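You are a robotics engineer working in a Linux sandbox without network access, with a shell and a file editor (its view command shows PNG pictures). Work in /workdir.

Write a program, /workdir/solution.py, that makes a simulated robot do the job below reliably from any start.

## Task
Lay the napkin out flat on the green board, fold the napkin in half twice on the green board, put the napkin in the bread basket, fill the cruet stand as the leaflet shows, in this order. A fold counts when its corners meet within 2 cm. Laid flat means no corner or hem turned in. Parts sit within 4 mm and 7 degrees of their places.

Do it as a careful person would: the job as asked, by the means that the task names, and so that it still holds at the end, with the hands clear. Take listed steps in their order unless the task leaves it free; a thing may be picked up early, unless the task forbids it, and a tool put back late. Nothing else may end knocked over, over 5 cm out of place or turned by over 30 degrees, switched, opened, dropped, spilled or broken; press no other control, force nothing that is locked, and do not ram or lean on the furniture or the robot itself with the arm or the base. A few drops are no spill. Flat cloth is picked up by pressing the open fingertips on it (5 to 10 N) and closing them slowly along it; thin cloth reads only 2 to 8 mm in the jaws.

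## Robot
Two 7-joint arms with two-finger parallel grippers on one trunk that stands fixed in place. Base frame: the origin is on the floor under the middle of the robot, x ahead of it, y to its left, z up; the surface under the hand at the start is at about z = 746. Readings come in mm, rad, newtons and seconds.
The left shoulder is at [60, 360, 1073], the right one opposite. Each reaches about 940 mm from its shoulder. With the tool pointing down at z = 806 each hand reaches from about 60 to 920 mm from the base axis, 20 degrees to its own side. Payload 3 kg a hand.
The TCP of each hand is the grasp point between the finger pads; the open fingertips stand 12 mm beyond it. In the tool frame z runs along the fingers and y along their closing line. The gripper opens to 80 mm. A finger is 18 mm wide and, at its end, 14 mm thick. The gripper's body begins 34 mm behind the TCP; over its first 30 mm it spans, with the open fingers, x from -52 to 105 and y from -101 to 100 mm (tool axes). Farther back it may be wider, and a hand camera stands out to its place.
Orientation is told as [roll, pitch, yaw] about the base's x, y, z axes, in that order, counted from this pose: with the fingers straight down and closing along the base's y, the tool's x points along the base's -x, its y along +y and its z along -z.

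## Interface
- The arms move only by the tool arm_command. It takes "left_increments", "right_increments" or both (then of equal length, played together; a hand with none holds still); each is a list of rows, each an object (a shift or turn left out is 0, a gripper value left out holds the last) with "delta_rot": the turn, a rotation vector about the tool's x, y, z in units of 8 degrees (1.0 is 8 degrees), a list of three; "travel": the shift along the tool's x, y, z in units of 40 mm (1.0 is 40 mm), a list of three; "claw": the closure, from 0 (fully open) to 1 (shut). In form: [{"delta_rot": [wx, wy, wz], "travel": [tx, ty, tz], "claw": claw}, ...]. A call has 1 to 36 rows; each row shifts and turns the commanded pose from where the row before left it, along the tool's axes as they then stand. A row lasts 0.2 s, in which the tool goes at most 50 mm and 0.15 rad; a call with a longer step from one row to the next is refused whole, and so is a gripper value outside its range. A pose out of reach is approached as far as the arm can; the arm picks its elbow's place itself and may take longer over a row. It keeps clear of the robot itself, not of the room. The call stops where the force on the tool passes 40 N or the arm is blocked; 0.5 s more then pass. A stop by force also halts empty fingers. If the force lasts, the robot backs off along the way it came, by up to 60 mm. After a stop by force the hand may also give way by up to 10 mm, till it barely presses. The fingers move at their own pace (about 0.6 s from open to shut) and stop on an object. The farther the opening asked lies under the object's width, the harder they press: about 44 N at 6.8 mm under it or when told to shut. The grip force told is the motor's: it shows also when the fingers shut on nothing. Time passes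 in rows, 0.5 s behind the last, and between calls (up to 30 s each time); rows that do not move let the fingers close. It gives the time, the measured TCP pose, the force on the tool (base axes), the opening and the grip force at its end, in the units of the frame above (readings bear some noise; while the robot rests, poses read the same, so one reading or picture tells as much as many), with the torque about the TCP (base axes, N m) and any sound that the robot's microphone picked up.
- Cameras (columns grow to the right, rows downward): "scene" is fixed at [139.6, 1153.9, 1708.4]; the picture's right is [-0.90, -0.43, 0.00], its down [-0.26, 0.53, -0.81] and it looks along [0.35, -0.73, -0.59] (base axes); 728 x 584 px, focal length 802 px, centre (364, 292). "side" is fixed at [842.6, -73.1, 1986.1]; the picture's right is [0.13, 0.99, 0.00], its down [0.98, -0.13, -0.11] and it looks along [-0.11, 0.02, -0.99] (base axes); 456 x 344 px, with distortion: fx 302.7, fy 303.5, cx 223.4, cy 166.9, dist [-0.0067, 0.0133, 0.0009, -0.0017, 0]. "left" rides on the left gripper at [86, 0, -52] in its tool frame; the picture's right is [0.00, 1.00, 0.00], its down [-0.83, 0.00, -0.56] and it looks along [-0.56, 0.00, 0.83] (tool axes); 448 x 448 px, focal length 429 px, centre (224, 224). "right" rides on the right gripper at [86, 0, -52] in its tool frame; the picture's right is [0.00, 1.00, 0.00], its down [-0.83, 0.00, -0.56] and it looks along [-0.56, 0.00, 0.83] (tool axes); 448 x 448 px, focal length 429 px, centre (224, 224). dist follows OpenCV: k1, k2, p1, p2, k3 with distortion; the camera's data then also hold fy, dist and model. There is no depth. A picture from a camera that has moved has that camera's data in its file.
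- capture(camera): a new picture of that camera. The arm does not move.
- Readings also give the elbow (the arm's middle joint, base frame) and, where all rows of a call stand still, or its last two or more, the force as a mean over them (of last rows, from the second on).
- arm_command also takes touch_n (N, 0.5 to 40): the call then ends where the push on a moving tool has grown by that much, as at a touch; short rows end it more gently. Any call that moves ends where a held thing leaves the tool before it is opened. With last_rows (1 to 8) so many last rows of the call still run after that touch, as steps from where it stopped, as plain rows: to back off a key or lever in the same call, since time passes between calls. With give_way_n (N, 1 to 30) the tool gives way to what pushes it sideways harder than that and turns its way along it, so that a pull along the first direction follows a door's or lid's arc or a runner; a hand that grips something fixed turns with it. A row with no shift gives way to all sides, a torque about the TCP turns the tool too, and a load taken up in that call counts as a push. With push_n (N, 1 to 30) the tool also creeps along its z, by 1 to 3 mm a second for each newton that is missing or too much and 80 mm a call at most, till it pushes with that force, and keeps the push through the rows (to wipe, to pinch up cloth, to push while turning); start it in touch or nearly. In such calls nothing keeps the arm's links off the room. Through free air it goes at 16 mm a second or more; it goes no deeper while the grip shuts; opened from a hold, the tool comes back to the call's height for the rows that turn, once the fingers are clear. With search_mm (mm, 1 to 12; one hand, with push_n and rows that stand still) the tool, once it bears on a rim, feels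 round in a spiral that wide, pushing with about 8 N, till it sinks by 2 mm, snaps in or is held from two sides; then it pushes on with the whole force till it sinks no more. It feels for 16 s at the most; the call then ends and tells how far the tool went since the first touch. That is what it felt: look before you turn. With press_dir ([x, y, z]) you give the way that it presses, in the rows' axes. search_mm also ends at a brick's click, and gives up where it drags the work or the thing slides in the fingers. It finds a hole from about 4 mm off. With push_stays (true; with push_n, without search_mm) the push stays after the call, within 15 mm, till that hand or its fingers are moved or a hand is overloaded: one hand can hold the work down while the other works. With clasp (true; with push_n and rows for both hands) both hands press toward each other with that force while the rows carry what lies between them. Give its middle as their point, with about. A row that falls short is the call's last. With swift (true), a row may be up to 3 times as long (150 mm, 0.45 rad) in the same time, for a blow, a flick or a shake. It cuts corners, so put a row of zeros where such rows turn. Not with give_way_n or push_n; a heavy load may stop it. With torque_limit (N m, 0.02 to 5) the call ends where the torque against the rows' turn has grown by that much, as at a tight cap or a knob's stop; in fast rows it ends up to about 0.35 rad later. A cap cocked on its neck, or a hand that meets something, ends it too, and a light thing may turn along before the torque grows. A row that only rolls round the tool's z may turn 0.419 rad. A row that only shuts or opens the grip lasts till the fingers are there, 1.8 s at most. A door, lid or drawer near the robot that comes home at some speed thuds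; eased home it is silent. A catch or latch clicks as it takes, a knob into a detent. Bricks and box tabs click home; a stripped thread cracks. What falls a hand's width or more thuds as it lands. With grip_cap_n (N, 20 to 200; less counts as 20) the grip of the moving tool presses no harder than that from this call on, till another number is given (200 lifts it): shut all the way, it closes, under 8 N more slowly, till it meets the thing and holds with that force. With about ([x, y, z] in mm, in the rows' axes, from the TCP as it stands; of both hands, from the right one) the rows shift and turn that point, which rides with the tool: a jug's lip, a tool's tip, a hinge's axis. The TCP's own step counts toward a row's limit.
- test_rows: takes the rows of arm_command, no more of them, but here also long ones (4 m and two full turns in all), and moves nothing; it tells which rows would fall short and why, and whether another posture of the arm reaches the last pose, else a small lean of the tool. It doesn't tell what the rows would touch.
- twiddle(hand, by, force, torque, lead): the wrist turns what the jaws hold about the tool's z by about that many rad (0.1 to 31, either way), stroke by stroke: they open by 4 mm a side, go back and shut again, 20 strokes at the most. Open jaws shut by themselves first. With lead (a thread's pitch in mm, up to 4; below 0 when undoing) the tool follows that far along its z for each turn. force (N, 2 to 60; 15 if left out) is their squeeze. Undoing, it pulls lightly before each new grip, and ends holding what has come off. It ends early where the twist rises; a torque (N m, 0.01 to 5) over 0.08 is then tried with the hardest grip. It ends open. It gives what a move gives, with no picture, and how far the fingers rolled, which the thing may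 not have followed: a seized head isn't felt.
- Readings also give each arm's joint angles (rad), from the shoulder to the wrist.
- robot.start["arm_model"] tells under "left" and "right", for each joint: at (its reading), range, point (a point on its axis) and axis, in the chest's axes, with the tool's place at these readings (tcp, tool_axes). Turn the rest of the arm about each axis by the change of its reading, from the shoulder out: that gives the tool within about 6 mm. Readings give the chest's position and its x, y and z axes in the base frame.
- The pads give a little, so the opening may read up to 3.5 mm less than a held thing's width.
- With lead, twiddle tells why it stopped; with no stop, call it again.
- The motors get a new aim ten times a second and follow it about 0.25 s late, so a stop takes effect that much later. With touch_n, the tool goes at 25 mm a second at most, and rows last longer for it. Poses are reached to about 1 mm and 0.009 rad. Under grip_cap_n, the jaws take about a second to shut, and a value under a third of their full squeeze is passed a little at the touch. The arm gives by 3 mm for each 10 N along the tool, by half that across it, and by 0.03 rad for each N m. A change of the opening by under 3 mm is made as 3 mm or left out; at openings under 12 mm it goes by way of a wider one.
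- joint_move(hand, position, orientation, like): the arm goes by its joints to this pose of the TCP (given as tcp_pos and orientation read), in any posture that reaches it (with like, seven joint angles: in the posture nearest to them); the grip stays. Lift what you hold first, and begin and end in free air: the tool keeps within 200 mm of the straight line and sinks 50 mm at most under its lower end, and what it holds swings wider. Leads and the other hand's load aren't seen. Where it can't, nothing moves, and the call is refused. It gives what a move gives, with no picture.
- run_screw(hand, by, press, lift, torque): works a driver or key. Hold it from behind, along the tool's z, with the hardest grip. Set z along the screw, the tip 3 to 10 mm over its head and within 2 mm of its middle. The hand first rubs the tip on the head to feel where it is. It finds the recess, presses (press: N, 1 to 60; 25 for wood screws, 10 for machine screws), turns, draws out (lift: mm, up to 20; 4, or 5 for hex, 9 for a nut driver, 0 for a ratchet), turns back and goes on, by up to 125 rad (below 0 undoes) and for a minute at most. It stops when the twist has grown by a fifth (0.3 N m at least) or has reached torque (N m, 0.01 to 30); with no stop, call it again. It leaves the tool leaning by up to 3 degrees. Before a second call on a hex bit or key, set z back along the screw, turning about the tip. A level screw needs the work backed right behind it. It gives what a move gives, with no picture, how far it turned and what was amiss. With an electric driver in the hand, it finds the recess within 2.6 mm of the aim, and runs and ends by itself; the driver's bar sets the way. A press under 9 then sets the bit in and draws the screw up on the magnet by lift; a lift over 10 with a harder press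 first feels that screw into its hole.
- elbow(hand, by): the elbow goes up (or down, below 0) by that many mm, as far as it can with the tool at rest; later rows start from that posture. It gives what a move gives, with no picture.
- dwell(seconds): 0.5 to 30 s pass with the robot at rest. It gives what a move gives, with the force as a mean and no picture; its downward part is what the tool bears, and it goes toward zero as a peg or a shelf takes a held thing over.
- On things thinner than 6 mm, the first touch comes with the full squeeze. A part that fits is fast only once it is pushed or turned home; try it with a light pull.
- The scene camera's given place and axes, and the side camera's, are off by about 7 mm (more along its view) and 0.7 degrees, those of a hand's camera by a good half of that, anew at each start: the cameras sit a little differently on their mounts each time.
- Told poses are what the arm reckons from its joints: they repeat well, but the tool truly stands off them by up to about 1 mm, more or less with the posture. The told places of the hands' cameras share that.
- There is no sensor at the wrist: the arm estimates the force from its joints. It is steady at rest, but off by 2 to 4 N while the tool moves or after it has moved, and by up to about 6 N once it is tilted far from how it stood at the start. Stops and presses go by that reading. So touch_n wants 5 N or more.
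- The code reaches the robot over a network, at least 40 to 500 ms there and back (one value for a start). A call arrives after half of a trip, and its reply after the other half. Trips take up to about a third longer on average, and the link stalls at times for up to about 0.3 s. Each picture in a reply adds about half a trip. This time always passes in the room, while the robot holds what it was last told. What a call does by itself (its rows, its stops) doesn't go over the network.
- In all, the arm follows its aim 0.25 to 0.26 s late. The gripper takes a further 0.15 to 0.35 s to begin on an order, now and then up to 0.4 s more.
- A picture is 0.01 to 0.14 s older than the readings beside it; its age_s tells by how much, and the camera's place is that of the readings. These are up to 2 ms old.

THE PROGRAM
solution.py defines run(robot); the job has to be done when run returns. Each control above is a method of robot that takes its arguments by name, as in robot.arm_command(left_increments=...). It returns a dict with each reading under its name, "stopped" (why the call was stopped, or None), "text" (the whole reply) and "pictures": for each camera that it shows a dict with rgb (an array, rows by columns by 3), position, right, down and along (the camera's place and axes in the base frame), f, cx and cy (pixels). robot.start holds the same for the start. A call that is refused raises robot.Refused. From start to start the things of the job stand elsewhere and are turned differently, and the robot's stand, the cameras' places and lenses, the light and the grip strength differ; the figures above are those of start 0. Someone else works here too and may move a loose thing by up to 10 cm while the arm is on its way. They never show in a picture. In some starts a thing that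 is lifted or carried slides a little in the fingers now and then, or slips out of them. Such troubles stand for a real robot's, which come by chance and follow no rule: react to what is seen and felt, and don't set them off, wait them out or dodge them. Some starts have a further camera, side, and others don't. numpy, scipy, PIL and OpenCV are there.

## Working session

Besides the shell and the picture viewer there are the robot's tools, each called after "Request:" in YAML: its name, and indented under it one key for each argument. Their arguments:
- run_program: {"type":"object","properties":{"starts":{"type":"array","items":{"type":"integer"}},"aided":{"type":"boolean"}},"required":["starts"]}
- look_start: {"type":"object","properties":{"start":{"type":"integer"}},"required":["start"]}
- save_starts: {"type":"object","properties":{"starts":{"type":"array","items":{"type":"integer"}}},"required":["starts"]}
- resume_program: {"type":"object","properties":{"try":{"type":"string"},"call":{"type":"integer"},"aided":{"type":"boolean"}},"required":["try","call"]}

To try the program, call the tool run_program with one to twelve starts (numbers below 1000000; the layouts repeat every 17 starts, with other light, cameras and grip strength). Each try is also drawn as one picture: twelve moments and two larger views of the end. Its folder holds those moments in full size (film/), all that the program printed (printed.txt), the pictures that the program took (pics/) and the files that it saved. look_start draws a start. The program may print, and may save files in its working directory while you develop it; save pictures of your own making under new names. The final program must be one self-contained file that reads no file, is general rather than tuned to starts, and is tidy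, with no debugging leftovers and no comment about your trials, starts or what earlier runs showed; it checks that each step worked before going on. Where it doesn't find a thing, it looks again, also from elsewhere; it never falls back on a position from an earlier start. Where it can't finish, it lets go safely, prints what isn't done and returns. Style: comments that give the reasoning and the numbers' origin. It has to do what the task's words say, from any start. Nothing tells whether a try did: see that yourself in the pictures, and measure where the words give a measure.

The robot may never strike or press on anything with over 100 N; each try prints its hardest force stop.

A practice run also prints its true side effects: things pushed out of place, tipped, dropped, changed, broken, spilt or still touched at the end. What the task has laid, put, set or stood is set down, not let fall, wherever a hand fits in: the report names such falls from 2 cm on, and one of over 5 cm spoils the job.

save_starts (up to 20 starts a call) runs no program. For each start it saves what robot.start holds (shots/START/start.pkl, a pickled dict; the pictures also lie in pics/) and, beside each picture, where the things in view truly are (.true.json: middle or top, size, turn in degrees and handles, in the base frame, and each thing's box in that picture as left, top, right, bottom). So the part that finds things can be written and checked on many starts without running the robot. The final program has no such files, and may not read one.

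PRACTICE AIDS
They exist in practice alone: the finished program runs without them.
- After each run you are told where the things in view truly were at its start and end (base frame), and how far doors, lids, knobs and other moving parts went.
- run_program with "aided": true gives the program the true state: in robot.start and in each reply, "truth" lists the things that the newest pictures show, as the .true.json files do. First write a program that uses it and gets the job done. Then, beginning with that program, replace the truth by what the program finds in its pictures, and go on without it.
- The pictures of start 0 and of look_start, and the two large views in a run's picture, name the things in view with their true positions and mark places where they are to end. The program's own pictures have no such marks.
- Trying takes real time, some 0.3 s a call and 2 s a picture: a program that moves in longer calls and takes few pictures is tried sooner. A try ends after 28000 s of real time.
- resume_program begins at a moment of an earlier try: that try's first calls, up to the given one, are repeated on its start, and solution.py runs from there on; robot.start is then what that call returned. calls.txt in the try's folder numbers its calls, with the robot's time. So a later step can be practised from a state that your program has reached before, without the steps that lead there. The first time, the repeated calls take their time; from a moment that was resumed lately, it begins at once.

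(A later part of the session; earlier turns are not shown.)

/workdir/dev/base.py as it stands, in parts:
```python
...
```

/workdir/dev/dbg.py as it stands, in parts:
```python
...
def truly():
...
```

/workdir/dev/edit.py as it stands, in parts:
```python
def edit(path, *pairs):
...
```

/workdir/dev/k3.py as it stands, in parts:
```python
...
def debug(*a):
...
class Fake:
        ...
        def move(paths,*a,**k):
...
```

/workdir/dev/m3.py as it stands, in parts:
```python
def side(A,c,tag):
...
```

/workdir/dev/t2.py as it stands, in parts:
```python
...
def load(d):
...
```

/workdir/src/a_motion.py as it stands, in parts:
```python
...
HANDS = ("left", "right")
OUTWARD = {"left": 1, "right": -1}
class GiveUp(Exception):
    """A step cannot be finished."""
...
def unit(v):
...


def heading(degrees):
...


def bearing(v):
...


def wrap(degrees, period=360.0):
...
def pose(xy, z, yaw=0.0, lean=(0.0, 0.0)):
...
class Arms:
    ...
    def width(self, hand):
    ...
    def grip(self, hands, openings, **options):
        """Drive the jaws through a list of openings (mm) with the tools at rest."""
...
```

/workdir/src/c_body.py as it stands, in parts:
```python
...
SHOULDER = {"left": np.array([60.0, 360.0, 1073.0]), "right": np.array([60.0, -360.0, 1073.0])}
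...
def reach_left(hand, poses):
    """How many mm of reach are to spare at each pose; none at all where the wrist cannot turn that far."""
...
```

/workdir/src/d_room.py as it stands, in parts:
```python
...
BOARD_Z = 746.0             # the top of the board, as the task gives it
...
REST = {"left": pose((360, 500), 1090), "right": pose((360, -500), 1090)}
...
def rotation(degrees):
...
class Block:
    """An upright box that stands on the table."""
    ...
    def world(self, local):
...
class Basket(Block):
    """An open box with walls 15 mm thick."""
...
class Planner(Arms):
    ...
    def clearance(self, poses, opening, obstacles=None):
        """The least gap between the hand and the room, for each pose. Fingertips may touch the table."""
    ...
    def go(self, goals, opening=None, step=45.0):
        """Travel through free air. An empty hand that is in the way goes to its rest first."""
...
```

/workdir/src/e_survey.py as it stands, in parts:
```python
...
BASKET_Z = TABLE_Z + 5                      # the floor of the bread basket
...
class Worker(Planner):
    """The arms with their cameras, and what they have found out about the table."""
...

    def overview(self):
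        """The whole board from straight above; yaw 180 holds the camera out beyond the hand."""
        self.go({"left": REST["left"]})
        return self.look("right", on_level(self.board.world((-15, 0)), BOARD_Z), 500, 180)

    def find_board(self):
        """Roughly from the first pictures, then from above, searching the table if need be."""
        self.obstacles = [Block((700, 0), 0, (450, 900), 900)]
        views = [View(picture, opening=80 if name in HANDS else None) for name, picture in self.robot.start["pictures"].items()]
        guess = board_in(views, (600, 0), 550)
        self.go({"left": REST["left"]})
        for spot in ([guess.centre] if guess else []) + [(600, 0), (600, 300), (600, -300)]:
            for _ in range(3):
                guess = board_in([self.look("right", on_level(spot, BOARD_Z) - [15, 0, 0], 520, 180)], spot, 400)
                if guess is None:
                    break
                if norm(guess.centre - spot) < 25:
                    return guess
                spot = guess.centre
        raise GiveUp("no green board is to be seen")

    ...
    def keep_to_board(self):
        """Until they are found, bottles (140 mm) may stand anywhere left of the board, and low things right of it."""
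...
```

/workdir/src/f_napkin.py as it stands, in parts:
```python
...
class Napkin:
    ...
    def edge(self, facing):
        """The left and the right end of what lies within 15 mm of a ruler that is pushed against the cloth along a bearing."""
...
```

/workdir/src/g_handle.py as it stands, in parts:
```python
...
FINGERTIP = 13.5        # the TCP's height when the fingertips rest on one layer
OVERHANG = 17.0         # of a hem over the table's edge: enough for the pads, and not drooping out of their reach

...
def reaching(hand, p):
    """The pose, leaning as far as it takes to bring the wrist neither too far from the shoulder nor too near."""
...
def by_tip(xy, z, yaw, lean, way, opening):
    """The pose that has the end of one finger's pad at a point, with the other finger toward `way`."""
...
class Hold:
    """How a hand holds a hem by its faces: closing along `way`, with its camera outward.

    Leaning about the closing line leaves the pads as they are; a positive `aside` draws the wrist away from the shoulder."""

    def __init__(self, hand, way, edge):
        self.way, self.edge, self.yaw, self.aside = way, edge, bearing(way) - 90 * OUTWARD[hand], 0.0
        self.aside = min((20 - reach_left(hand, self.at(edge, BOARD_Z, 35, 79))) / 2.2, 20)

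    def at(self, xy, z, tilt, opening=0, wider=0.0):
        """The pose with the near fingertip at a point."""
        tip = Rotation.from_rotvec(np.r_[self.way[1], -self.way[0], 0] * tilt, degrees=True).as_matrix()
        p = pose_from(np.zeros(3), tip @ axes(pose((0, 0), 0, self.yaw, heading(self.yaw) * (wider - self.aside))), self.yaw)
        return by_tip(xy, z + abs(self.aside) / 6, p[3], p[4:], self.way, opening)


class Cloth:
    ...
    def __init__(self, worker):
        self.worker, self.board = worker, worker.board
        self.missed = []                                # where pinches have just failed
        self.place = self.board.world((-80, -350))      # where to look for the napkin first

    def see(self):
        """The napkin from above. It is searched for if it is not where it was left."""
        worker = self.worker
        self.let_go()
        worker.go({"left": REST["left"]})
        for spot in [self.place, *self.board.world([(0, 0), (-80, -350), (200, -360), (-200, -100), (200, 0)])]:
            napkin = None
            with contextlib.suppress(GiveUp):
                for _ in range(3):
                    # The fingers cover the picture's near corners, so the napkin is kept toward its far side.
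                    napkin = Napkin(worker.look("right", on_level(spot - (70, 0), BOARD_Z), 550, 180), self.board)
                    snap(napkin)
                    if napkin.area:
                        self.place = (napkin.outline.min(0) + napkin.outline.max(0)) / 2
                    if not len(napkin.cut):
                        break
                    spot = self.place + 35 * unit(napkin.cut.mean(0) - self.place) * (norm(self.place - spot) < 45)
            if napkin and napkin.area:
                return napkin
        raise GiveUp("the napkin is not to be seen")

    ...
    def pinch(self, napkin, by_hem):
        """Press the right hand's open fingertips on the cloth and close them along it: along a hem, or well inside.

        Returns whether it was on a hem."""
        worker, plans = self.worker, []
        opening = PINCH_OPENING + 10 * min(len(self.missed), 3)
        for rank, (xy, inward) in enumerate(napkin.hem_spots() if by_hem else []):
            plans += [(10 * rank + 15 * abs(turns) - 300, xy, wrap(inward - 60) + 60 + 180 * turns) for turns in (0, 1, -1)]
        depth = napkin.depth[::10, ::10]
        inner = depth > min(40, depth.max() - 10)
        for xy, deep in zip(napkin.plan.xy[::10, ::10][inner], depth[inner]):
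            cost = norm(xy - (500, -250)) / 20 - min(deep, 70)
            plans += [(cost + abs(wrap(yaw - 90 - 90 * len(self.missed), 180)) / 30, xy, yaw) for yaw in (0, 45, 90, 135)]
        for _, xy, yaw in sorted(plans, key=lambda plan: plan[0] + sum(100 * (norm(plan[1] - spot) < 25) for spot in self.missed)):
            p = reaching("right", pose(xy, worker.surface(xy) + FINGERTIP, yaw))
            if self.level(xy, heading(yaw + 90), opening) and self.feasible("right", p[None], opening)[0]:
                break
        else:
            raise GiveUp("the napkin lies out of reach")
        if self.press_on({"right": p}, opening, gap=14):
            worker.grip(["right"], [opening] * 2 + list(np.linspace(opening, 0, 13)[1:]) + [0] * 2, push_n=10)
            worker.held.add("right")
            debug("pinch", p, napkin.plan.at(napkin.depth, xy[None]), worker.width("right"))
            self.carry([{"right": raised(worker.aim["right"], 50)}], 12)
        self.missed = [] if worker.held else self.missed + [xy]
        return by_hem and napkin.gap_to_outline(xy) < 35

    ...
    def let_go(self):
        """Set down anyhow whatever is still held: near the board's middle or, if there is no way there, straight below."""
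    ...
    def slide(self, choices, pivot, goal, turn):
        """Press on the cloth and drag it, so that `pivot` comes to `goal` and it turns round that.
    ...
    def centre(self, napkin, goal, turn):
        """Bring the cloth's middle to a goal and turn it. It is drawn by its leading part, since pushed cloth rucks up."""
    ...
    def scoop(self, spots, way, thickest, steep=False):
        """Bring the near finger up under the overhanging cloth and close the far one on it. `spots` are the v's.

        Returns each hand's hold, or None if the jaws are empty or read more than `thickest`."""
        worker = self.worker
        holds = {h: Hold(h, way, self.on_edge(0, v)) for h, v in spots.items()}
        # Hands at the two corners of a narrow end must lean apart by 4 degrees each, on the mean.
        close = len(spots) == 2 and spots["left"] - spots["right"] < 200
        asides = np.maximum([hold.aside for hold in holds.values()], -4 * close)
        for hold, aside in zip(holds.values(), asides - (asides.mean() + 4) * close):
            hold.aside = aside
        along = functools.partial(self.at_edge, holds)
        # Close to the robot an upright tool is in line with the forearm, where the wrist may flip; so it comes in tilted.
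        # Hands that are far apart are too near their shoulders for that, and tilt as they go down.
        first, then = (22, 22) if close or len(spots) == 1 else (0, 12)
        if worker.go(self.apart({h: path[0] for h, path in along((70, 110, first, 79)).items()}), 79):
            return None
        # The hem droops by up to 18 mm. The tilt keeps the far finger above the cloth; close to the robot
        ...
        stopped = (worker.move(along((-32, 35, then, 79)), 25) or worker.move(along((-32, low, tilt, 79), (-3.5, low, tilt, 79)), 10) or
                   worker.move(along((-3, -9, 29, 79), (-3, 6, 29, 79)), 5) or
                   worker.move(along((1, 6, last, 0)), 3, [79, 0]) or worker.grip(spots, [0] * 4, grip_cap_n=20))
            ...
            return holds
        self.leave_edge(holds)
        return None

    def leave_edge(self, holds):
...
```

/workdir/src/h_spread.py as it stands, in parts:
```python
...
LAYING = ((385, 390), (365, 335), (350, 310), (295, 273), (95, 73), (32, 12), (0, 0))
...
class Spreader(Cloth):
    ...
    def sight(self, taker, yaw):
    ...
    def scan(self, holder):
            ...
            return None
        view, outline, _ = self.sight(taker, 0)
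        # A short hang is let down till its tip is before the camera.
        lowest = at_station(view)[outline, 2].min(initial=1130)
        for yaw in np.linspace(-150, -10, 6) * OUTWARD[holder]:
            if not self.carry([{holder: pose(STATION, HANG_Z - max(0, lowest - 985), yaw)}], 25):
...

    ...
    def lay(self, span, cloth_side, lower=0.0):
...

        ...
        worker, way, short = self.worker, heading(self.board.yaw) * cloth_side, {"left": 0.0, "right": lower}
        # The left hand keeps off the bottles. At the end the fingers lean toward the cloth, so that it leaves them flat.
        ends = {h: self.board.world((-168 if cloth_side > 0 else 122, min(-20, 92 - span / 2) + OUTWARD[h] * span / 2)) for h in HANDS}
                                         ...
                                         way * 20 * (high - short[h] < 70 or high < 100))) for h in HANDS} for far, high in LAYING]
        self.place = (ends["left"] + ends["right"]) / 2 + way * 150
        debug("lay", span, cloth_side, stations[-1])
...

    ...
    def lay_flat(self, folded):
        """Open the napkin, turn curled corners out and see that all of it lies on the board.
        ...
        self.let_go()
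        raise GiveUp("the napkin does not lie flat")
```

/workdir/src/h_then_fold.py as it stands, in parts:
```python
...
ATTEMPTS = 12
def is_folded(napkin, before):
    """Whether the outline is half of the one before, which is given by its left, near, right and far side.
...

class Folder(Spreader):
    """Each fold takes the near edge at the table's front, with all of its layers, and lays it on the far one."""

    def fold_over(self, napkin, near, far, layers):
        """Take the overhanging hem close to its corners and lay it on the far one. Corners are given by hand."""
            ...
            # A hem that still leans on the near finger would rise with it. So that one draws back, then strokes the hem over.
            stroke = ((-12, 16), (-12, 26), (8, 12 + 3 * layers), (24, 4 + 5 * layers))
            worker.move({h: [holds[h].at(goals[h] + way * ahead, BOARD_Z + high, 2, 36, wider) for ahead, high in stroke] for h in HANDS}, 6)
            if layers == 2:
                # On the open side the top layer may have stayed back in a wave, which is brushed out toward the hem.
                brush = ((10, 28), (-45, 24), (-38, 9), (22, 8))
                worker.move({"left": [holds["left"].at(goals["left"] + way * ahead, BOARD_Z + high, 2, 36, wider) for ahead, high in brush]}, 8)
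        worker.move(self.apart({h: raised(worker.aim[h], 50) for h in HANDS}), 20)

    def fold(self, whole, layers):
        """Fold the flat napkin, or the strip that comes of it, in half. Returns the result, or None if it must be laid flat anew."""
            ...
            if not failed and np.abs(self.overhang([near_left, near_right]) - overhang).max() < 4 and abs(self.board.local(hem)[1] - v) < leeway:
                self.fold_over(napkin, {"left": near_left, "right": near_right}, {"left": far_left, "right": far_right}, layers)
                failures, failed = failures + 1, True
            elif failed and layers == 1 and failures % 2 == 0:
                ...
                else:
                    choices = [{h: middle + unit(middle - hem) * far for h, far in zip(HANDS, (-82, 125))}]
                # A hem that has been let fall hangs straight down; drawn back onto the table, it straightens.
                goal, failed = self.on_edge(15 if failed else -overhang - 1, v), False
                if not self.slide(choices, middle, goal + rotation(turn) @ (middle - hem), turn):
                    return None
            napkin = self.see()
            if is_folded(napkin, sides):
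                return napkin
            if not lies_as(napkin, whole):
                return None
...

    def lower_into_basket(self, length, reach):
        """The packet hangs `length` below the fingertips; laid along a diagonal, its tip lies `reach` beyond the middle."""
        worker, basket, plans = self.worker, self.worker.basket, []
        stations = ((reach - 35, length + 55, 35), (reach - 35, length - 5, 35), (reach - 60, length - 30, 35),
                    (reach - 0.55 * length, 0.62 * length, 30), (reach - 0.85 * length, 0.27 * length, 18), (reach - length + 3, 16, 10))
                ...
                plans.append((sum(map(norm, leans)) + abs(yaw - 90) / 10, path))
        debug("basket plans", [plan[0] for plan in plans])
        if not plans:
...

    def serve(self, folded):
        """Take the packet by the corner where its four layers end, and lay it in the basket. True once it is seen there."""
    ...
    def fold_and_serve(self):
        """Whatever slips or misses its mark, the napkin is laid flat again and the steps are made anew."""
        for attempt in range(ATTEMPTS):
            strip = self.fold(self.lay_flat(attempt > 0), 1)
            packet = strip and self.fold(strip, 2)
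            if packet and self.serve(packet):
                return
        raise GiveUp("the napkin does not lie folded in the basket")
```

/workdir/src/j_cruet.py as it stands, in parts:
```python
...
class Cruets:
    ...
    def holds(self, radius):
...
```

```bash
cd /workdir; python3 - <<'P'
import sys; sys.path.insert(0,'dev'); from edit import edit
edit('src/g_handle.py',
('''    Leaning about the closing line leaves the pads as they are; a positive `aside` draws the wrist away from the shoulder."""

    def __init__(self, hand, way, edge):
        self.way, self.edge, self.yaw, self.aside = way, edge, bearing(way) - 90 * OUTWARD[hand], 0.0
        self.aside = min((20 - reach_left(hand, self.at(edge, BOARD_Z, 35, 79))) / 2.2, 20)
''','''    Leaning about the closing line leaves the pads as they are; a positive `aside` draws the wrist away from the shoulder.
    That spares the elbow, and the wrist, which bends back by only 33 degrees, when the hand is almost before its shoulder."""

    def __init__(self, hand, way, edge):
        self.way, self.edge, self.yaw, self.aside = way, edge, bearing(way) - 90 * OUTWARD[hand], 0.0
        self.aside = min((20 - reach_left(hand, self.at(edge, BOARD_Z, 35, 79))) / 2.2, 20)
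        if edge[1] * OUTWARD[hand] > 160:
            self.aside = max(self.aside, (edge[1] * OUTWARD[hand] - 130) / 10)
'''),
('''        self.place = self.board.world((-80, -350))      # where''','''        self.cramped = 0                                # how often an arm has fallen short at the table's edge
        self.place = self.board.world((-80, -350))      # where'''),
('''        worker = self.worker
        self.let_go()
        worker.go({"left": REST["left"]})
''','''        worker = self.worker
        self.let_go()
        if worker.now["time"] > PATIENCE:
            raise GiveUp("the napkin takes too long")
        worker.go({"left": REST["left"]})
'''),
('''OVERHANG = 17.0 ''','''PATIENCE = 3000.0       # seconds for the napkin, which is some seven times what it needs if all goes well
OVERHANG = 17.0 '''),
('''            worker.grip(["right"], [opening] * 2 + list(np.linspace(opening, 0, 13)[1:]) + [0] * 2, push_n=10)
''','''            # A stop halts the jaws where they are, and half shut they would read as if they held something.
            if worker.grip(["right"], [opening] * 2 + list(np.linspace(opening, 0, 13)[1:]) + [0] * 2, push_n=10):
                worker.grip(["right"], [0] * 5)
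'''),
('''        asides = np.maximum([hold.aside for hold in holds.values()], -4 * close)
''','''        asides = np.maximum([hold.aside for hold in holds.values()], -4 if close else 6 * (self.cramped % 3))
'''),
('''        self.leave_edge(holds)
        return None
''','''        self.cramped += "short" in (stopped or "")
        self.leave_edge(holds)
        return None
'''))
edit('src/h_spread.py',
('''        view, outline, _ = self.sight(taker, 0)
''','''        view, outline, _ = self.sight(taker, 0)
        if not outline.any() and worker.width(holder) < 1.2:
            return None
'''),
('''        # The left hand keeps off the bottles. At the end''','''        self.place = (ends["left"]''','''        # The left hand keeps off the bottles, the right one off the basket.
        for u in range(122, 60, -10) if cloth_side < 0 else [-168]:
            ends = {h: self.board.world((u, min(-20, 92 - span / 2) + OUTWARD[h] * span / 2)) for h in HANDS}
            # At the end the fingers lean toward the cloth, so that it leaves them flat.
            stations = [{h: reaching(h, pose(ends[h] + way * max(far, short[h]), BOARD_Z + 28 + max(high - short[h], 0), worker.aim[h][3],
                                             way * 20 * (high - short[h] < 70 or high < 100))) for h in HANDS} for far, high in LAYING]
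            if worker.clearance(stations[-1]["right"], 50, [worker.basket]) > 10:
                break
'''))
edit('src/h_then_fold.py',
('''            stroke = ((-12, 16), (-12, 26), (8, 12 + 3 * layers), (24, 4 + 5 * layers))
''','''            # It goes no farther, or it would draw the top layer along by that hem.
            debug("  opened", truly())
            stroke = ((-12, 16), (-12, 26), (9, 11 + 3 * layers))
'''),
('''                brush = ((10, 28), (-45, 24), (-38, 9), (22, 8))
                worker.move({"left": [holds["left"].at(goals["left"] + way * ahead, BOARD_Z + high, 2, 36, wider) for ahead, high in brush]}, 8)
''','''                debug("  stroked", truly())
                brush = ((5, 30), (-45, 28), (-38, 10), (10, 9))
                worker.move({"left": [holds["left"].at(goals["left"] + way * ahead, BOARD_Z + high, 10, 36, wider) for ahead, high in brush]}, 8)
'''),
('''                self.fold_over(napkin, {"left": near_left, "right": near_right}, {"left": far_left, "right": far_right}, layers)
''','''                far = {"left": far_left, "right": far_right}
                self.fold_over(napkin, {"left": near_left, "right": near_right}, far, layers)
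'''),
('''for h, far in zip(HANDS, (-82, 125))}]
''','''for h, far in zip(HANDS, (ahead - 207, ahead))} for ahead in (125, 107, 95)]
'''),
('''                if not self.slide(choices, middle, goal + rotation(turn) @ (middle - hem), turn):
                    return None
            napkin = self.see()
            if is_folded(napkin, sides):
                return napkin
''','''                if not (self.slide(choices, middle, goal + rotation(turn) @ (middle - hem), turn) or
                        self.centre(napkin, self.board.world((-35, -35)), turn / 4)):
                    return None
            napkin = self.see()
            if failed and is_folded(napkin, sides):
                # The first fold leaves the lower half where it was, so a top half that hides its corners has gone too far.
                beyond = [reach_of(napkin, corner, heading(self.board.yaw)) for corner in far.values()]
                debug("beyond", beyond)
                return napkin if layers == 2 or max(beyond) < 17 else None
'''),
('''class Folder(Spreader):''','''def reach_of(napkin, corner, way):
    """How far the outline passes a corner along a way."""
    ahead, aside = ((napkin.outline - corner) @ rotation(bearing(way))).T
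    return ahead[np.abs(aside) < 30].max(initial=0)


class Folder(Spreader):'''),
('''        stations = ((reach - 35, length + 55, 35)''','''        debug("basket plans"''','''        stations = ((reach - 55, length + 55, 35), (reach - 35, length - 5, 35), (reach - 60, length - 30, 35),
                    (reach - 0.55 * length, 0.62 * length, 30), (reach - 0.85 * length, 0.27 * length, 18), (reach - length + 3, 16, 10))
        # The floor is 57 mm wider than the packet; where the reach is short, it lies toward the near side.
        for quarter, nearer in itertools.product(range(-2, 2), (0, 9, 18, 27)):
            way, yaw = heading(basket.yaw + 45 + 90 * quarter), basket.yaw + 135 + 90 * quarter
            middle, floor = basket.centre + nearer * unit(SHOULDER["right"][:2] - basket.centre), BASKET_Z + nearer / 3
            leans = [reaching("right", by_tip(middle + way * far, floor + high, yaw, way * tilt, way, 0))[4:] for far, high, tilt in stations]
            path = [by_tip(middle + way * far, floor + high, yaw, lean, way, 0) for (far, high, _), lean in zip(stations, leans)]
            path.append(by_tip(middle + way * (reach - length - 10), floor + 16, yaw, leans[-1] - way * 2, way, 34))
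            if reach_left("right", np.array(path)).min() > 6 and worker.clearance(np.array(path), 0).min() > 4:
                plans.append((sum(map(norm, leans)) + abs(yaw - 90) / 10 + 10 * nearer, path))
'''))
P
cat > dev/k4.py <<'P'
from base import *
import base
base.debug=lambda *a:print('   ',[np.round(x) for x in a[1]]) if a[0]=='basket plans' else 0
class Fake:
    start={h+k:v for h in HANDS for k,v in (('_joint angles',[0]*7),('_orientation',[0,0,0]),('_tcp_pos',REST[h][:3]),('_grip_width',2))}
for s in range(17):
    T={t['name']:t for t in reversed(json.load(open('/workdir/shots/%d/pics/000_scene.true.json'%s))['things'])}
    for dx in (0,30):
        A=Worker(Fake()); A.board=Block(T['green board']['top'][:2],0,(205,210),746); b=T['bread basket']
        A.basket=Basket(np.add(b['top'][:2],(dx,0)),wrap(b['yaw'],90),(123,123),782); A.keep_to_board(); C=Folder(A); C.play=lambda *a:False
        print(s,dx,b['top'],b['yaw'],end='')
        try: C.lower_into_basket(210,128)
        except GiveUp: print('NONE')
P
cd dev; python k4.py | sed 's/np.float64//g' | cut -c1-150
```

```text
0 0 [860.0, -352.0, 745.0] -89.0    [(338.0), (426.0), (167.0), (257.0), (347.0), (437.0), (168.0), (258.0), (348.0), (438.0)]
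0 30 [860.0, -352.0, 745.0] -89.0    [(184.0), (264.0), (350.0), (437.0), (184.0), (265.0), (350.0), (438.0)]
1 0 [823.0, -386.0, 745.0] -80.0    [(166.0), (254.0), (346.0), (439.0), (166.0), (256.0), (346.0), (436.0), (168.0), (258.0), (348.0), (438.0)]
1 30 [823.0, -386.0, 745.0] -80.0    [(260.0), (344.0), (433.0), (166.0), (256.0), (346.0), (436.0), (168.0), (258.0), (348.0), (438.0)]
2 0 [864.0, -440.0, 745.0] -100.0    [(425.0), (171.0), (258.0), (348.0), (438.0), (169.0), (256.0), (346.0), (436.0)]
2 30 [864.0, -440.0, 745.0] -100.0    [(194.0), (274.0), (355.0), (441.0), (192.0), (274.0), (354.0), (439.0)]
3 0 [871.0, -301.0, 745.0] -78.0    [(435.0), (169.0), (256.0), (346.0), (436.0), (173.0), (259.0), (349.0), (439.0)]
3 30 [871.0, -301.0, 745.0] -78.0    [(203.0), (277.0), (357.0), (441.0), (200.0), (278.0), (361.0), (445.0)]
4 0 [844.0, -408.0, 745.0] -91.0    [(249.0), (336.0), (428.0), (168.0), (258.0), (348.0), (438.0), (167.0), (257.0), (347.0), (437.0)]
4 30 [844.0, -408.0, 745.0] -91.0    [(434.0), (172.0), (258.0), (348.0), (438.0), (174.0), (257.0), (347.0), (437.0)]
5 0 [843.0, -439.0, 745.0] -100.0    [(243.0), (331.0), (422.0), (168.0), (258.0), (348.0), (438.0), (166.0), (256.0), (346.0), (436.0)]
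5 30 [843.0, -439.0, 745.0] -100.0    [(175.0), (261.0), (348.0), (438.0), (171.0), (259.0), (346.0), (436.0)]
6 0 [894.0, -404.0, 745.0] -80.0    [(450.0), (188.0), (267.0), (352.0), (439.0), (189.0), (272.0), (354.0), (442.0)]
6 30 [894.0, -404.0, 745.0] -80.0    [(311.0), (390.0), (466.0), (315.0), (387.0), (465.0)]
7 0 [915.0, -361.0, 745.0] -62.0    [(474.0), (302.0), (374.0), (449.0), (229.0), (306.0), (384.0), (464.0)]
7 30 [915.0, -361.0, 745.0] -62.0    [(366.0), (434.0), (506.0)]
8 0 [930.0, -409.0, 745.0] -93.0    [(323.0), (400.0), (470.0), (325.0), (399.0), (469.0)]
8 30 [930.0, -409.0, 745.0] -93.0    []
NONE
9 0 [761.0, -322.0, 745.0] -93.0    [(172.0), (262.0), (357.0), (447.0), (168.0), (258.0), (348.0), (438.0), (167.0), (257.0), (347.0), (437.0)]
9 30 [761.0, -322.0, 745.0] -93.0    [(158.0), (250.0), (346.0), (439.0), (168.0), (258.0), (348.0), (438.0), (167.0), (257.0), (347.0), (437.0)]
10 0 [742.0, -357.0, 745.0] -70.0    [(174.0), (264.0), (354.0), (444.0), (166.0), (256.0), (346.0), (436.0), (170.0), (260.0), (350.0), (440.0)]
10 30 [742.0, -357.0, 745.0] -70.0    [(174.0), (264.0), (354.0), (444.0), (166.0), (256.0), (346.0), (436.0), (170.0), (260.0), (350.0), (440.0)]
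11 0 [826.0, -308.0, 745.0] -100.0    [(142.0), (232.0), (322.0), (418.0), (168.0), (258.0), (348.0), (438.0), (166.0), (256.0), (346.0), (436.0)]
11 30 [826.0, -308.0, 745.0] -100.0    [(322.0), (410.0), (168.0), (258.0), (348.0), (438.0), (166.0), (256.0), (346.0), (436.0)]
12 0 [848.0, -286.0, 745.0] -88.0    [(335.0), (421.0), (167.0), (257.0), (347.0), (437.0), (168.0), (258.0), (348.0), (438.0)]
12 30 [848.0, -286.0, 745.0] -88.0    [(174.0), (260.0), (347.0), (437.0), (175.0), (260.0), (348.0), (438.0)]
13 0 [823.0, -303.0, 745.0] -77.0    [(162.0), (254.0), (346.0), (435.0), (166.0), (256.0), (346.0), (436.0), (169.0), (259.0), (349.0), (439.0)]
13 30 [823.0, -303.0, 745.0] -77.0    [(254.0), (342.0), (433.0), (166.0), (256.0), (346.0), (436.0), (169.0), (259.0), (349.0), (439.0)]
14 0 [860.0, -315.0, 745.0] -104.0    [(319.0), (407.0), (169.0), (259.0), (349.0), (439.0), (166.0), (256.0), (346.0), (436.0)]
14 30 [860.0, -315.0, 745.0] -104.0    [(187.0), (270.0), (354.0), (441.0), (185.0), (267.0), (349.0), (436.0)]
15 0 [873.0, -367.0, 745.0] -100.0    [(421.0), (172.0), (258.0), (348.0), (438.0), (169.0), (256.0), (346.0), (436.0)]
15 30 [873.0, -367.0, 745.0] -100.0    [(201.0), (277.0), (361.0), (445.0), (204.0), (278.0), (357.0), (442.0)]
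16 0 [895.0, -249.0, 745.0] -67.0    [(201.0), (277.0), (356.0), (441.0), (207.0), (281.0), (361.0), (445.0)]
16 30 [895.0, -249.0, 745.0] -67.0    [(401.0), (480.0), (333.0), (404.0), (476.0)]
```

```bash
cd /workdir; python3 - <<'P'
import sys; sys.path.insert(0,'dev'); from edit import edit
edit('src/h_then_fold.py',
('(0, 9, 18, 27))','(0, 9, 18, 27, 40))'),
('''{h: middle + unit(middle - hem) * far for h, far in zip(HANDS, (ahead - 207, ahead))} for ahead in (125, 107, 95)]''','''{h: middle + unit(middle - hem) * (ahead - 207 * (h == "left")) for h in HANDS} for ahead in (125, 107, 95)]'''),
('''        for attempt in range(ATTEMPTS):''','',
'''        try:
            for attempt in range(ATTEMPTS):
                strip = self.fold(self.lay_flat(attempt > 0), 1)
                packet = strip and self.fold(strip, 2)
                if packet and self.serve(packet):
                    return
            raise GiveUp("the napkin does not lie folded in the basket")
        finally:
            self.let_go()
'''))
edit('src/h_spread.py',('''        self.let_go()
        raise GiveUp("the napkin does not lie flat")''','''        raise GiveUp("the napkin does not lie flat")'''))
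edit('src/e_survey.py',('    def overview(self):','    def find_board',''))
P
cat src/j_cruet.py; ls dev | tr '\n' ' '; grep -l "FILLED" runs/*/debug.txt | wc -l;  grep -l "FILLED" runs/*/debug.txt | tr '\n' ' '
```

```text
# ----------------------------------------------------------------------------- filling the cruet stand

HOVER_Z = TABLE_Z + 180     # open fingertips clear the bottles' spouts by over 20 mm
JAW_ROOM = 9.0              # on each side of a part, coming down; half of it going up from the stand
# A hole leaves under 1 mm of play and the aim is good to 1.5 mm or so: places to try, nearest first.
HOLE_SEARCH = [np.zeros(2)] + [heading(a) * r for r, n in ((1.7, 60), (3.3, 30)) for a in range(0, 360, n)]


def best_grip(planner, poses, opening, obstacles):
    """Of some poses for the left hand, the cost and the one with most room that can also go straight up."""
    spare = np.minimum(reach_left("left", poses), reach_left("left", raised(poses, 60)))
    poses, spare = poses[spare > 8], spare[spare > 8]
    if len(poses):
        near = [o for o in obstacles if o.distance(poses[0, :3]) < 330]
        gap = np.min([planner.clearance(raised(poses, dz), opening, near) for dz in (0, 14, 32)], 0)
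        cost = 160 / np.maximum(gap, 0.1) + 300 / spare + np.linalg.norm(poses[:, 4:], axis=1) / 4 + np.abs(poses[:, 3] + 45) / 60
        if gap[np.argmin(cost)] > 2.5:
            return cost.min(), poses[np.argmin(cost)]
    return math.inf, None


def round_about(xy, z, lean):
    """The poses at a point that lean only about the closing line, so that the pads stay upright."""
    return np.array([pose(xy, z, yaw, heading(yaw) * lean) for yaw in range(-200, 130, 6)])


class Cruets:
    """Fills the stand with the left hand, bottles first, as the leaflet's steps go."""

    def __init__(self, worker):
        self.worker = worker
        self.stand = self.leaflet = None
        self.standing = {}      # the places of the parts that stand on the table
        self.lying = {}         # the blocks of those that have fallen over
        self.seated = []

    def solids(self, without=None):
        upright = [(part, xy, self.worker.surface(xy)) for part, xy in self.standing.items() if part is not without]
        upright += [(part, self.stand.world(part.hole), FLOOR_Z) for part in self.seated]
        handle = Post(self.stand.world((0, 4)), 7, TABLE_Z + 114)
        return ([self.stand, handle, self.leaflet] + [post for part, *place in upright for post in part.posts(*place)] +
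                [block for part, block in self.lying.items() if part is not without])

    def above_all(self):
        """The empty hand travels higher than any part, since parts may have been moved."""
        worker, board = self.worker, self.worker.board
        worker.obstacles = [Block(board.centre, board.yaw, (600, 900), TABLE_Z + 150), self.leaflet or Leaflet(board)]

    def room_at(self, points):
        """How far points are from where no loose part can be: the stand, the leaflet, before the table."""
        before = self.worker.board.local(points)[..., 0] + self.worker.board.half[0] + 45
        return np.min([self.stand.distance(points), self.leaflet.distance(points) + 10, before], 0)

    def survey(self):
        """Find stand, leaflet and parts from above; look from more places while something is missing."""
        worker, board = self.worker, self.worker.board
        self.above_all()
        wanted = [part for part in PARTS if part not in self.seated]
        centre, views, known = board.world((0, 310)), [], self.standing
        for places in ([(-90, 290, -175, 0), (130, 300, -175, 0), (130, 490, -175, 0), (-90, 490, -175, 0)],
                       [(-120, 90, -175, 0), (90, 70, -175, 0), (40, 200, -60, 20), (60, 560, -110, 15), (0, 400, 0, 25)]):
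            for *local, yaw, slant in places:
                with contextlib.suppress(GiveUp):
                    views.append(worker.look("left", on_level(board.world(local), TABLE_Z), 480, yaw, slant))
            self.leaflet, score = find_leaflet(views, board), 0
            if self.seated:
                _, score = find_stand([self.stand_view(copy.copy(v)) for v in views], self.stand.centre, 95, [self.stand.yaw], 1, 1.5)
            if score < 0.7:
                self.stand, score = find_stand(views, centre, 440, range(0, 360, 3))
            self.lying = {part: block for part in wanted if (block := self.search_lying(part, views, centre, 1))}
            self.standing = find_parts([part for part in wanted if part not in self.lying], views, centre, 400,
                                       lambda p: np.min([self.room_at(p)] + [b.distance(p) for b in self.lying.values()], 0))
            debug("survey", score, self.stand.centre, self.stand.yaw, {p.name[:4]: s for p, s in self.standing.items()},
                  {p.name[:4]: (s.centre, s.yaw) for p, s in self.lying.items()})
            if score > 0.7 and len(self.standing) + len(self.lying) == len(wanted):
                break
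        if score < 0.55:
            raise GiveUp("the cruet stand is not to be seen")
        shakers = [self.standing.pop(part) for part in (SALT, PEPPER) if part in self.standing]
        for xy in shakers:
            self.standing.setdefault(self.which_shaker(xy, known), xy)
        for part in set(wanted) - set(self.standing) - set(self.lying):
            if block := self.search_lying(part, views, centre, 4):
                self.lying[part] = block

    def search_lying(self, part, views, centre, tries):
        """Go over the likeliest places where the part may lie on its side, and make sure from close above."""
        empty = []
        for _ in range(tries):
            guess, score = find_lying(part, views, centre, 460, 3,
                                      room_at=lambda p: np.min([self.room_at(p)] + [e.distance(p) for e in empty], 0))
            if score < 0.2:
                break
            with contextlib.suppress(GiveUp):
                view = self.worker.look("left", on_level(guess.centre, TABLE_Z + 20), 320, -170)
                block, score = find_lying(part, [view], guess.centre, 100, 1, self.worker.surface(guess.centre))
                debug("lying?", part.name, score)
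                if score > 0.65:
                    return block
            empty.append(Post(guess.centre, 30, TABLE_Z + 100))
        return None

    def which_shaker(self, xy, known):
        """In its own shadow salt looks nearly as dark as pepper, so a shaker is seen from two sides."""
        for part in (SALT, PEPPER):
            if part in known and norm(known[part] - xy) < 10:
                return part
        light = max(side_brightness(SALT, xy, self.worker.look("left", on_level(xy, TABLE_Z + 30), 330, yaw, 25)) for yaw in (-70, 10))
        debug("shaker", light)
        return SALT if light > 0.75 else PEPPER

    def stand_view(self, view):
        """The view without what the seated parts, the stand's handle and a held part cover."""
        for part in self.seated:
            view.hide(part.hull(self.stand.world(part.hole), FLOOR_Z))
        view.hide([np.r_[self.stand.world((0, 4)) + heading(a) * radius, z] for a in range(0, 360, 45)
                   for z, radius in ((PLATE_Z, 3), (TABLE_Z + 113, 7))])
        if len(self.worker.load):
            view.hide(hand_points(self.worker.at("left"), self.worker.load))
        return view

    def stands_in_hole(self, part):
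        """Seen aslant, a cap lies well beside its ring in the picture, so an empty hole is not taken for it."""
        self.above_all()
        hole = self.stand.world(part.hole)
        for yaw in (self.worker.aim["left"][3], -120, 0):
            view = self.worker.look("left", on_level(hole, FLOOR_Z + part.height), 260, yaw, 24)
            xy, edges, _, _ = part_evidence(part, [view], hole, 30, 2, FLOOR_Z, sunk=True)
            spot, score = peak(xy, edges * (np.linalg.norm(xy - hole, axis=-1) < 5))
            debug("  in", part.name, score, spot - hole)
            if score > 0.42:
                return True
        return False

    def plan(self, part):
        """The poses that take the part and that seat it: the same lean for both keeps it upright."""
        solids, xy, (height, radius) = self.solids(part), self.standing[part], part.grip
        options = [(best_grip(self.worker, round_about(xy, self.worker.surface(xy) + height, lean), 2 * (radius + JAW_ROOM), solids),
                    best_grip(self.worker, round_about(self.stand.world(part.hole), FLOOR_Z + height, lean), 2 * radius + JAW_ROOM, solids))
                   for lean in range(-48, 49, 6)]
        (_, take), (_, seat) = min(options, key=lambda pair: pair[0][0] + pair[1][0])
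        if take is None or seat is None:
            raise GiveUp(f"the hand has no room round the {part.name}")
        return take, seat

    def close_on(self, p, radius, fast_to):
        """Come down from the hover with open jaws, feeling for the last stretch, and grip."""
        worker, opening = self.worker, 2 * (radius + JAW_ROOM)
        stopped = (worker.move({"left": [raised(p, HOVER_Z - p[2]), raised(p, fast_to)]}, 20, opening) or
                   worker.move({"left": p}, 4, touch_n=12))
        if not stopped:
            worker.grip(["left"], np.r_[np.linspace(opening, 2 * radius, 4), 0, 0], grip_cap_n=200)
        debug("grip", stopped, worker.width("left"), worker.at("left") - p)
        return not stopped and self.holds(radius)

    def holds(self, radius):
        return -6 < self.worker.width("left") - 2 * radius < 3

    def take(self, part, p):
        """Look once more from just above, then grip the part. False if it is no longer there."""
        worker = self.worker
        self.above_all()
        if worker.go({"left": raised(p, HOVER_Z - p[2])}, 2 * (part.grip[1] + JAW_ROOM)):
            return False
        xy, edges, colour, _ = part_evidence(part, [worker.picture("left")], p[:2], 30, 2, p[2] - part.grip[0])
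        spot, score = peak(xy, edges * (colour > 0.2))
        debug("hover", part.name, score, spot - p[:2])
        if score < 0.42 or norm(spot - p[:2]) > 10:
            return False
        p[:2] = spot
        return self.close_on(p, part.grip[1], part.height - part.grip[0] + 16)

    def carry(self, goal, radius, rise):
        """Lift what is held and bring it to a pose; False if it is lost on the way."""
        worker = self.worker
        stopped = worker.move({"left": raised(worker.aim["left"], rise)}, 15)
        stopped = stopped or not self.holds(radius) or worker.go({"left": goal}, step=30)
        debug("carry", stopped, worker.width("left"), worker.at("left"))
        return not stopped and self.holds(radius)

    def lower(self, p, start):
        """Down until the held part touches; slowly, since a stop comes 0.25 s late. Returns the height left."""
        worker = self.worker
        over = np.r_[p[:2], worker.aim["left"][2], p[3:]]
        if not worker.move({"left": [over, raised(p, start)]}, 15):
            worker.move({"left": raised(p, -8)}, 2, touch_n=6)
        return worker.at("left")[2] - p[2]

    def seat(self, part, p):
        """Carry the held part over its hole and let it down. False if it was lost or did not go in."""
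        worker = self.worker
        # From 125 mm up the camera sees the hole beyond the part's foot.
        if not self.carry(raised(p, 125), part.grip[1], 45):
            return False
        stand, score = find_stand([self.stand_view(worker.picture("left"))], self.stand.centre, 100, [self.stand.yaw], 2, 1.5)
        debug("stand", score, stand.centre - self.stand.centre)
        if score < 0.5 or norm(stand.centre - self.stand.centre) > 6:
            return False
        start = 42
        for offset in HOLE_SEARCH:
            p[:2] = stand.world(part.hole) + offset
            # The upper plate is 19 mm over the floor. A foot that rubs in the hole goes on if the hand yields.
            first = self.lower(p, start)
            if first > 3:
                worker.grip(["left"], [0] * 10, push_n=8, give_way_n=2, press_dir=(-axes(p)[2]).tolist())
            height = worker.at("left")[2] - p[2]
            debug("down", first, worker.at("left") - p, worker.force("left"))
            if height < 10 or not self.holds(part.grip[1]):
                return self.holds(part.grip[1])
            start = height + 7
            worker.move({"left": raised(worker.aim["left"], start + p[2] - worker.aim["left"][2])}, 10)
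        return False

    def let_go(self, radius):
        worker = self.worker
        worker.grip(["left"], [2 * radius + JAW_ROOM] * 4)
        worker.load = np.zeros((0, 3))
        worker.move({"left": raised(worker.aim["left"], max(HOVER_Z - worker.aim["left"][2], 0))}, 20)

    def move_in(self, part):
        """One try with a standing part. If it does not go in, it is set down again where it stood."""
        worker, radius = self.worker, part.grip[1]
        take, seat = self.plan(part)
        done = False
        if self.take(part, take):
            worker.obstacles = self.solids(part)
            worker.load = (part.hull(take[:2], take[2] - part.grip[0]) - take[:3]) @ axes(take)
            done = self.seat(part, seat)
            if not done and self.holds(radius) and self.carry(raised(take, 50), radius, 30):
                self.lower(take, 25)
        self.let_go(radius)
        return done

    def stand_up(self, part):
        """Set a fallen part on its foot on the free board; if the hand has no room for that, first lay it there.

        Held by the cap with the tool leaning 52 degrees toward the cap's end, a quarter turn stands it up."""
        worker, block, solids = self.worker, self.lying[part], self.solids(part)
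        places = [worker.board.world((u, v)) for u in (-60, 40, -140) for v in (40, -60, 110)]
        xy = max(places, key=lambda place: min(min(o.distance(on_level(place, BOARD_Z + 10)) for o in solids), 130))
        z, (height, radius) = max(block.top - part.radius, block.top - 2 * part.radius + 16.5), part.grip
        yaws = wrap(block.yaw) + np.array([-360, 0])
        poses = np.array([pose(block.world((height - 4 - part.height / 2, 0)), z, yaw, heading(yaw) * -52) for yaw in yaws])
        _, take = best_grip(worker, poses, 2 * (radius + JAW_ROOM), solids)
        _, put = best_grip(worker, round_about(xy, BOARD_Z + height - 4, 38), 2 * radius + JAW_ROOM, solids)
        upright = take is not None and put is not None
        if not upright:
            radius, middle = part.radius, block.world((-0.12 * part.height, 0))
            poses = np.array([pose(middle, z, yaw, heading(yaw) * lean) for yaw in np.r_[yaws, yaws + 180] for lean in range(-30, 31, 10)])
            _, take = best_grip(worker, poses, 2 * (radius + JAW_ROOM), solids)
            if take is None:
                raise GiveUp(f"the hand has no room round the fallen {part.name}")
            turn = wrap(take[3] - 100 - block.yaw + 45) - 45 - take[3]
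            put = pose(xy, z + BOARD_Z - worker.surface(middle), take[3] + turn, rotation(turn) @ take[4:])
        debug("stand up", part.name, upright, take, put)
        self.above_all()
        if not worker.go({"left": raised(take, HOVER_Z - take[2])}, 2 * (radius + JAW_ROOM)) and self.close_on(take, radius, 45):
            worker.obstacles = solids
            worker.load = (on_level(np.vstack([block.corners(), block.centre]), block.top - 2 * part.radius) - take[:3]) @ axes(take)
            if self.carry(raised(put, 30), radius, 40):
                debug("put", self.lower(put, 18))
                if upright:
                    del self.lying[part]
                    self.standing[part] = xy
            elif self.holds(radius) and self.carry(raised(take, 40), radius, 5):
                self.lower(take, 20)
        self.let_go(radius)

    def put_in(self, part):
        """One try at a part, from wherever it is. True once it is seen in its hole."""
        if part in self.lying:
            self.stand_up(part)
        return part not in self.lying and (part not in self.standing or self.move_in(part)) and self.stands_in_hole(part)

    def fill(self):
        self.worker.go({"right": REST["right"]})
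        self.survey()
        for part in PARTS:
            reason = "it was lost or did not go in"
            for _ in range(10):
                try:
                    if self.put_in(part):
                        break
                except GiveUp as hindrance:
                    reason = hindrance
                    debug("hindrance", hindrance)
                self.survey()
            else:
                raise GiveUp(f"the {part.name} is not in the cruet stand: {reason}")
            self.standing.pop(part, None)
            self.seated.append(part)
a1.py a2.py a3.py arm0.py b1.py base.py crop.py dbg.py e1.py e2.py e3.py e4.py edit.py exp.sh f1.py f2.py f3.py fake.py h1.py k1.py k2.py k3.py k4.py known.py last.sh lib0.py log.sh m0.py m1.py m2.py m3.py m4.py m5.py mont.py mont2.py mount0.pkl n0.py n1.py n2.py n3.py names.py old_fold.txt over.json pics.sh pst.py show.sh sum.py summ.py t1.py t10.py t11.py t12.py t2.py t3.py t4.py t5.py t6.py t7.py t8.py t9.py tile.py u1.py w1.py w2.py w3.py x1.py x2.py x3.py x4.py x5.py x6.py x7.py x_common.py y1.py y10.py y11.py y12.py y13.py y14.py y15.py y16.py y17.py y18.py y19.py y2.py y20.py y21.py y22.py y23.py y24.py y3.py y4.py y5.py y6.py y7.py y8.py y9.py y_common.py y_e.py y_pair.py y_s.py y_z.py y_z2.py z1.py z2.py z3.py z4.py z5.py 1
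runs/099_start84/debug.txt 
```

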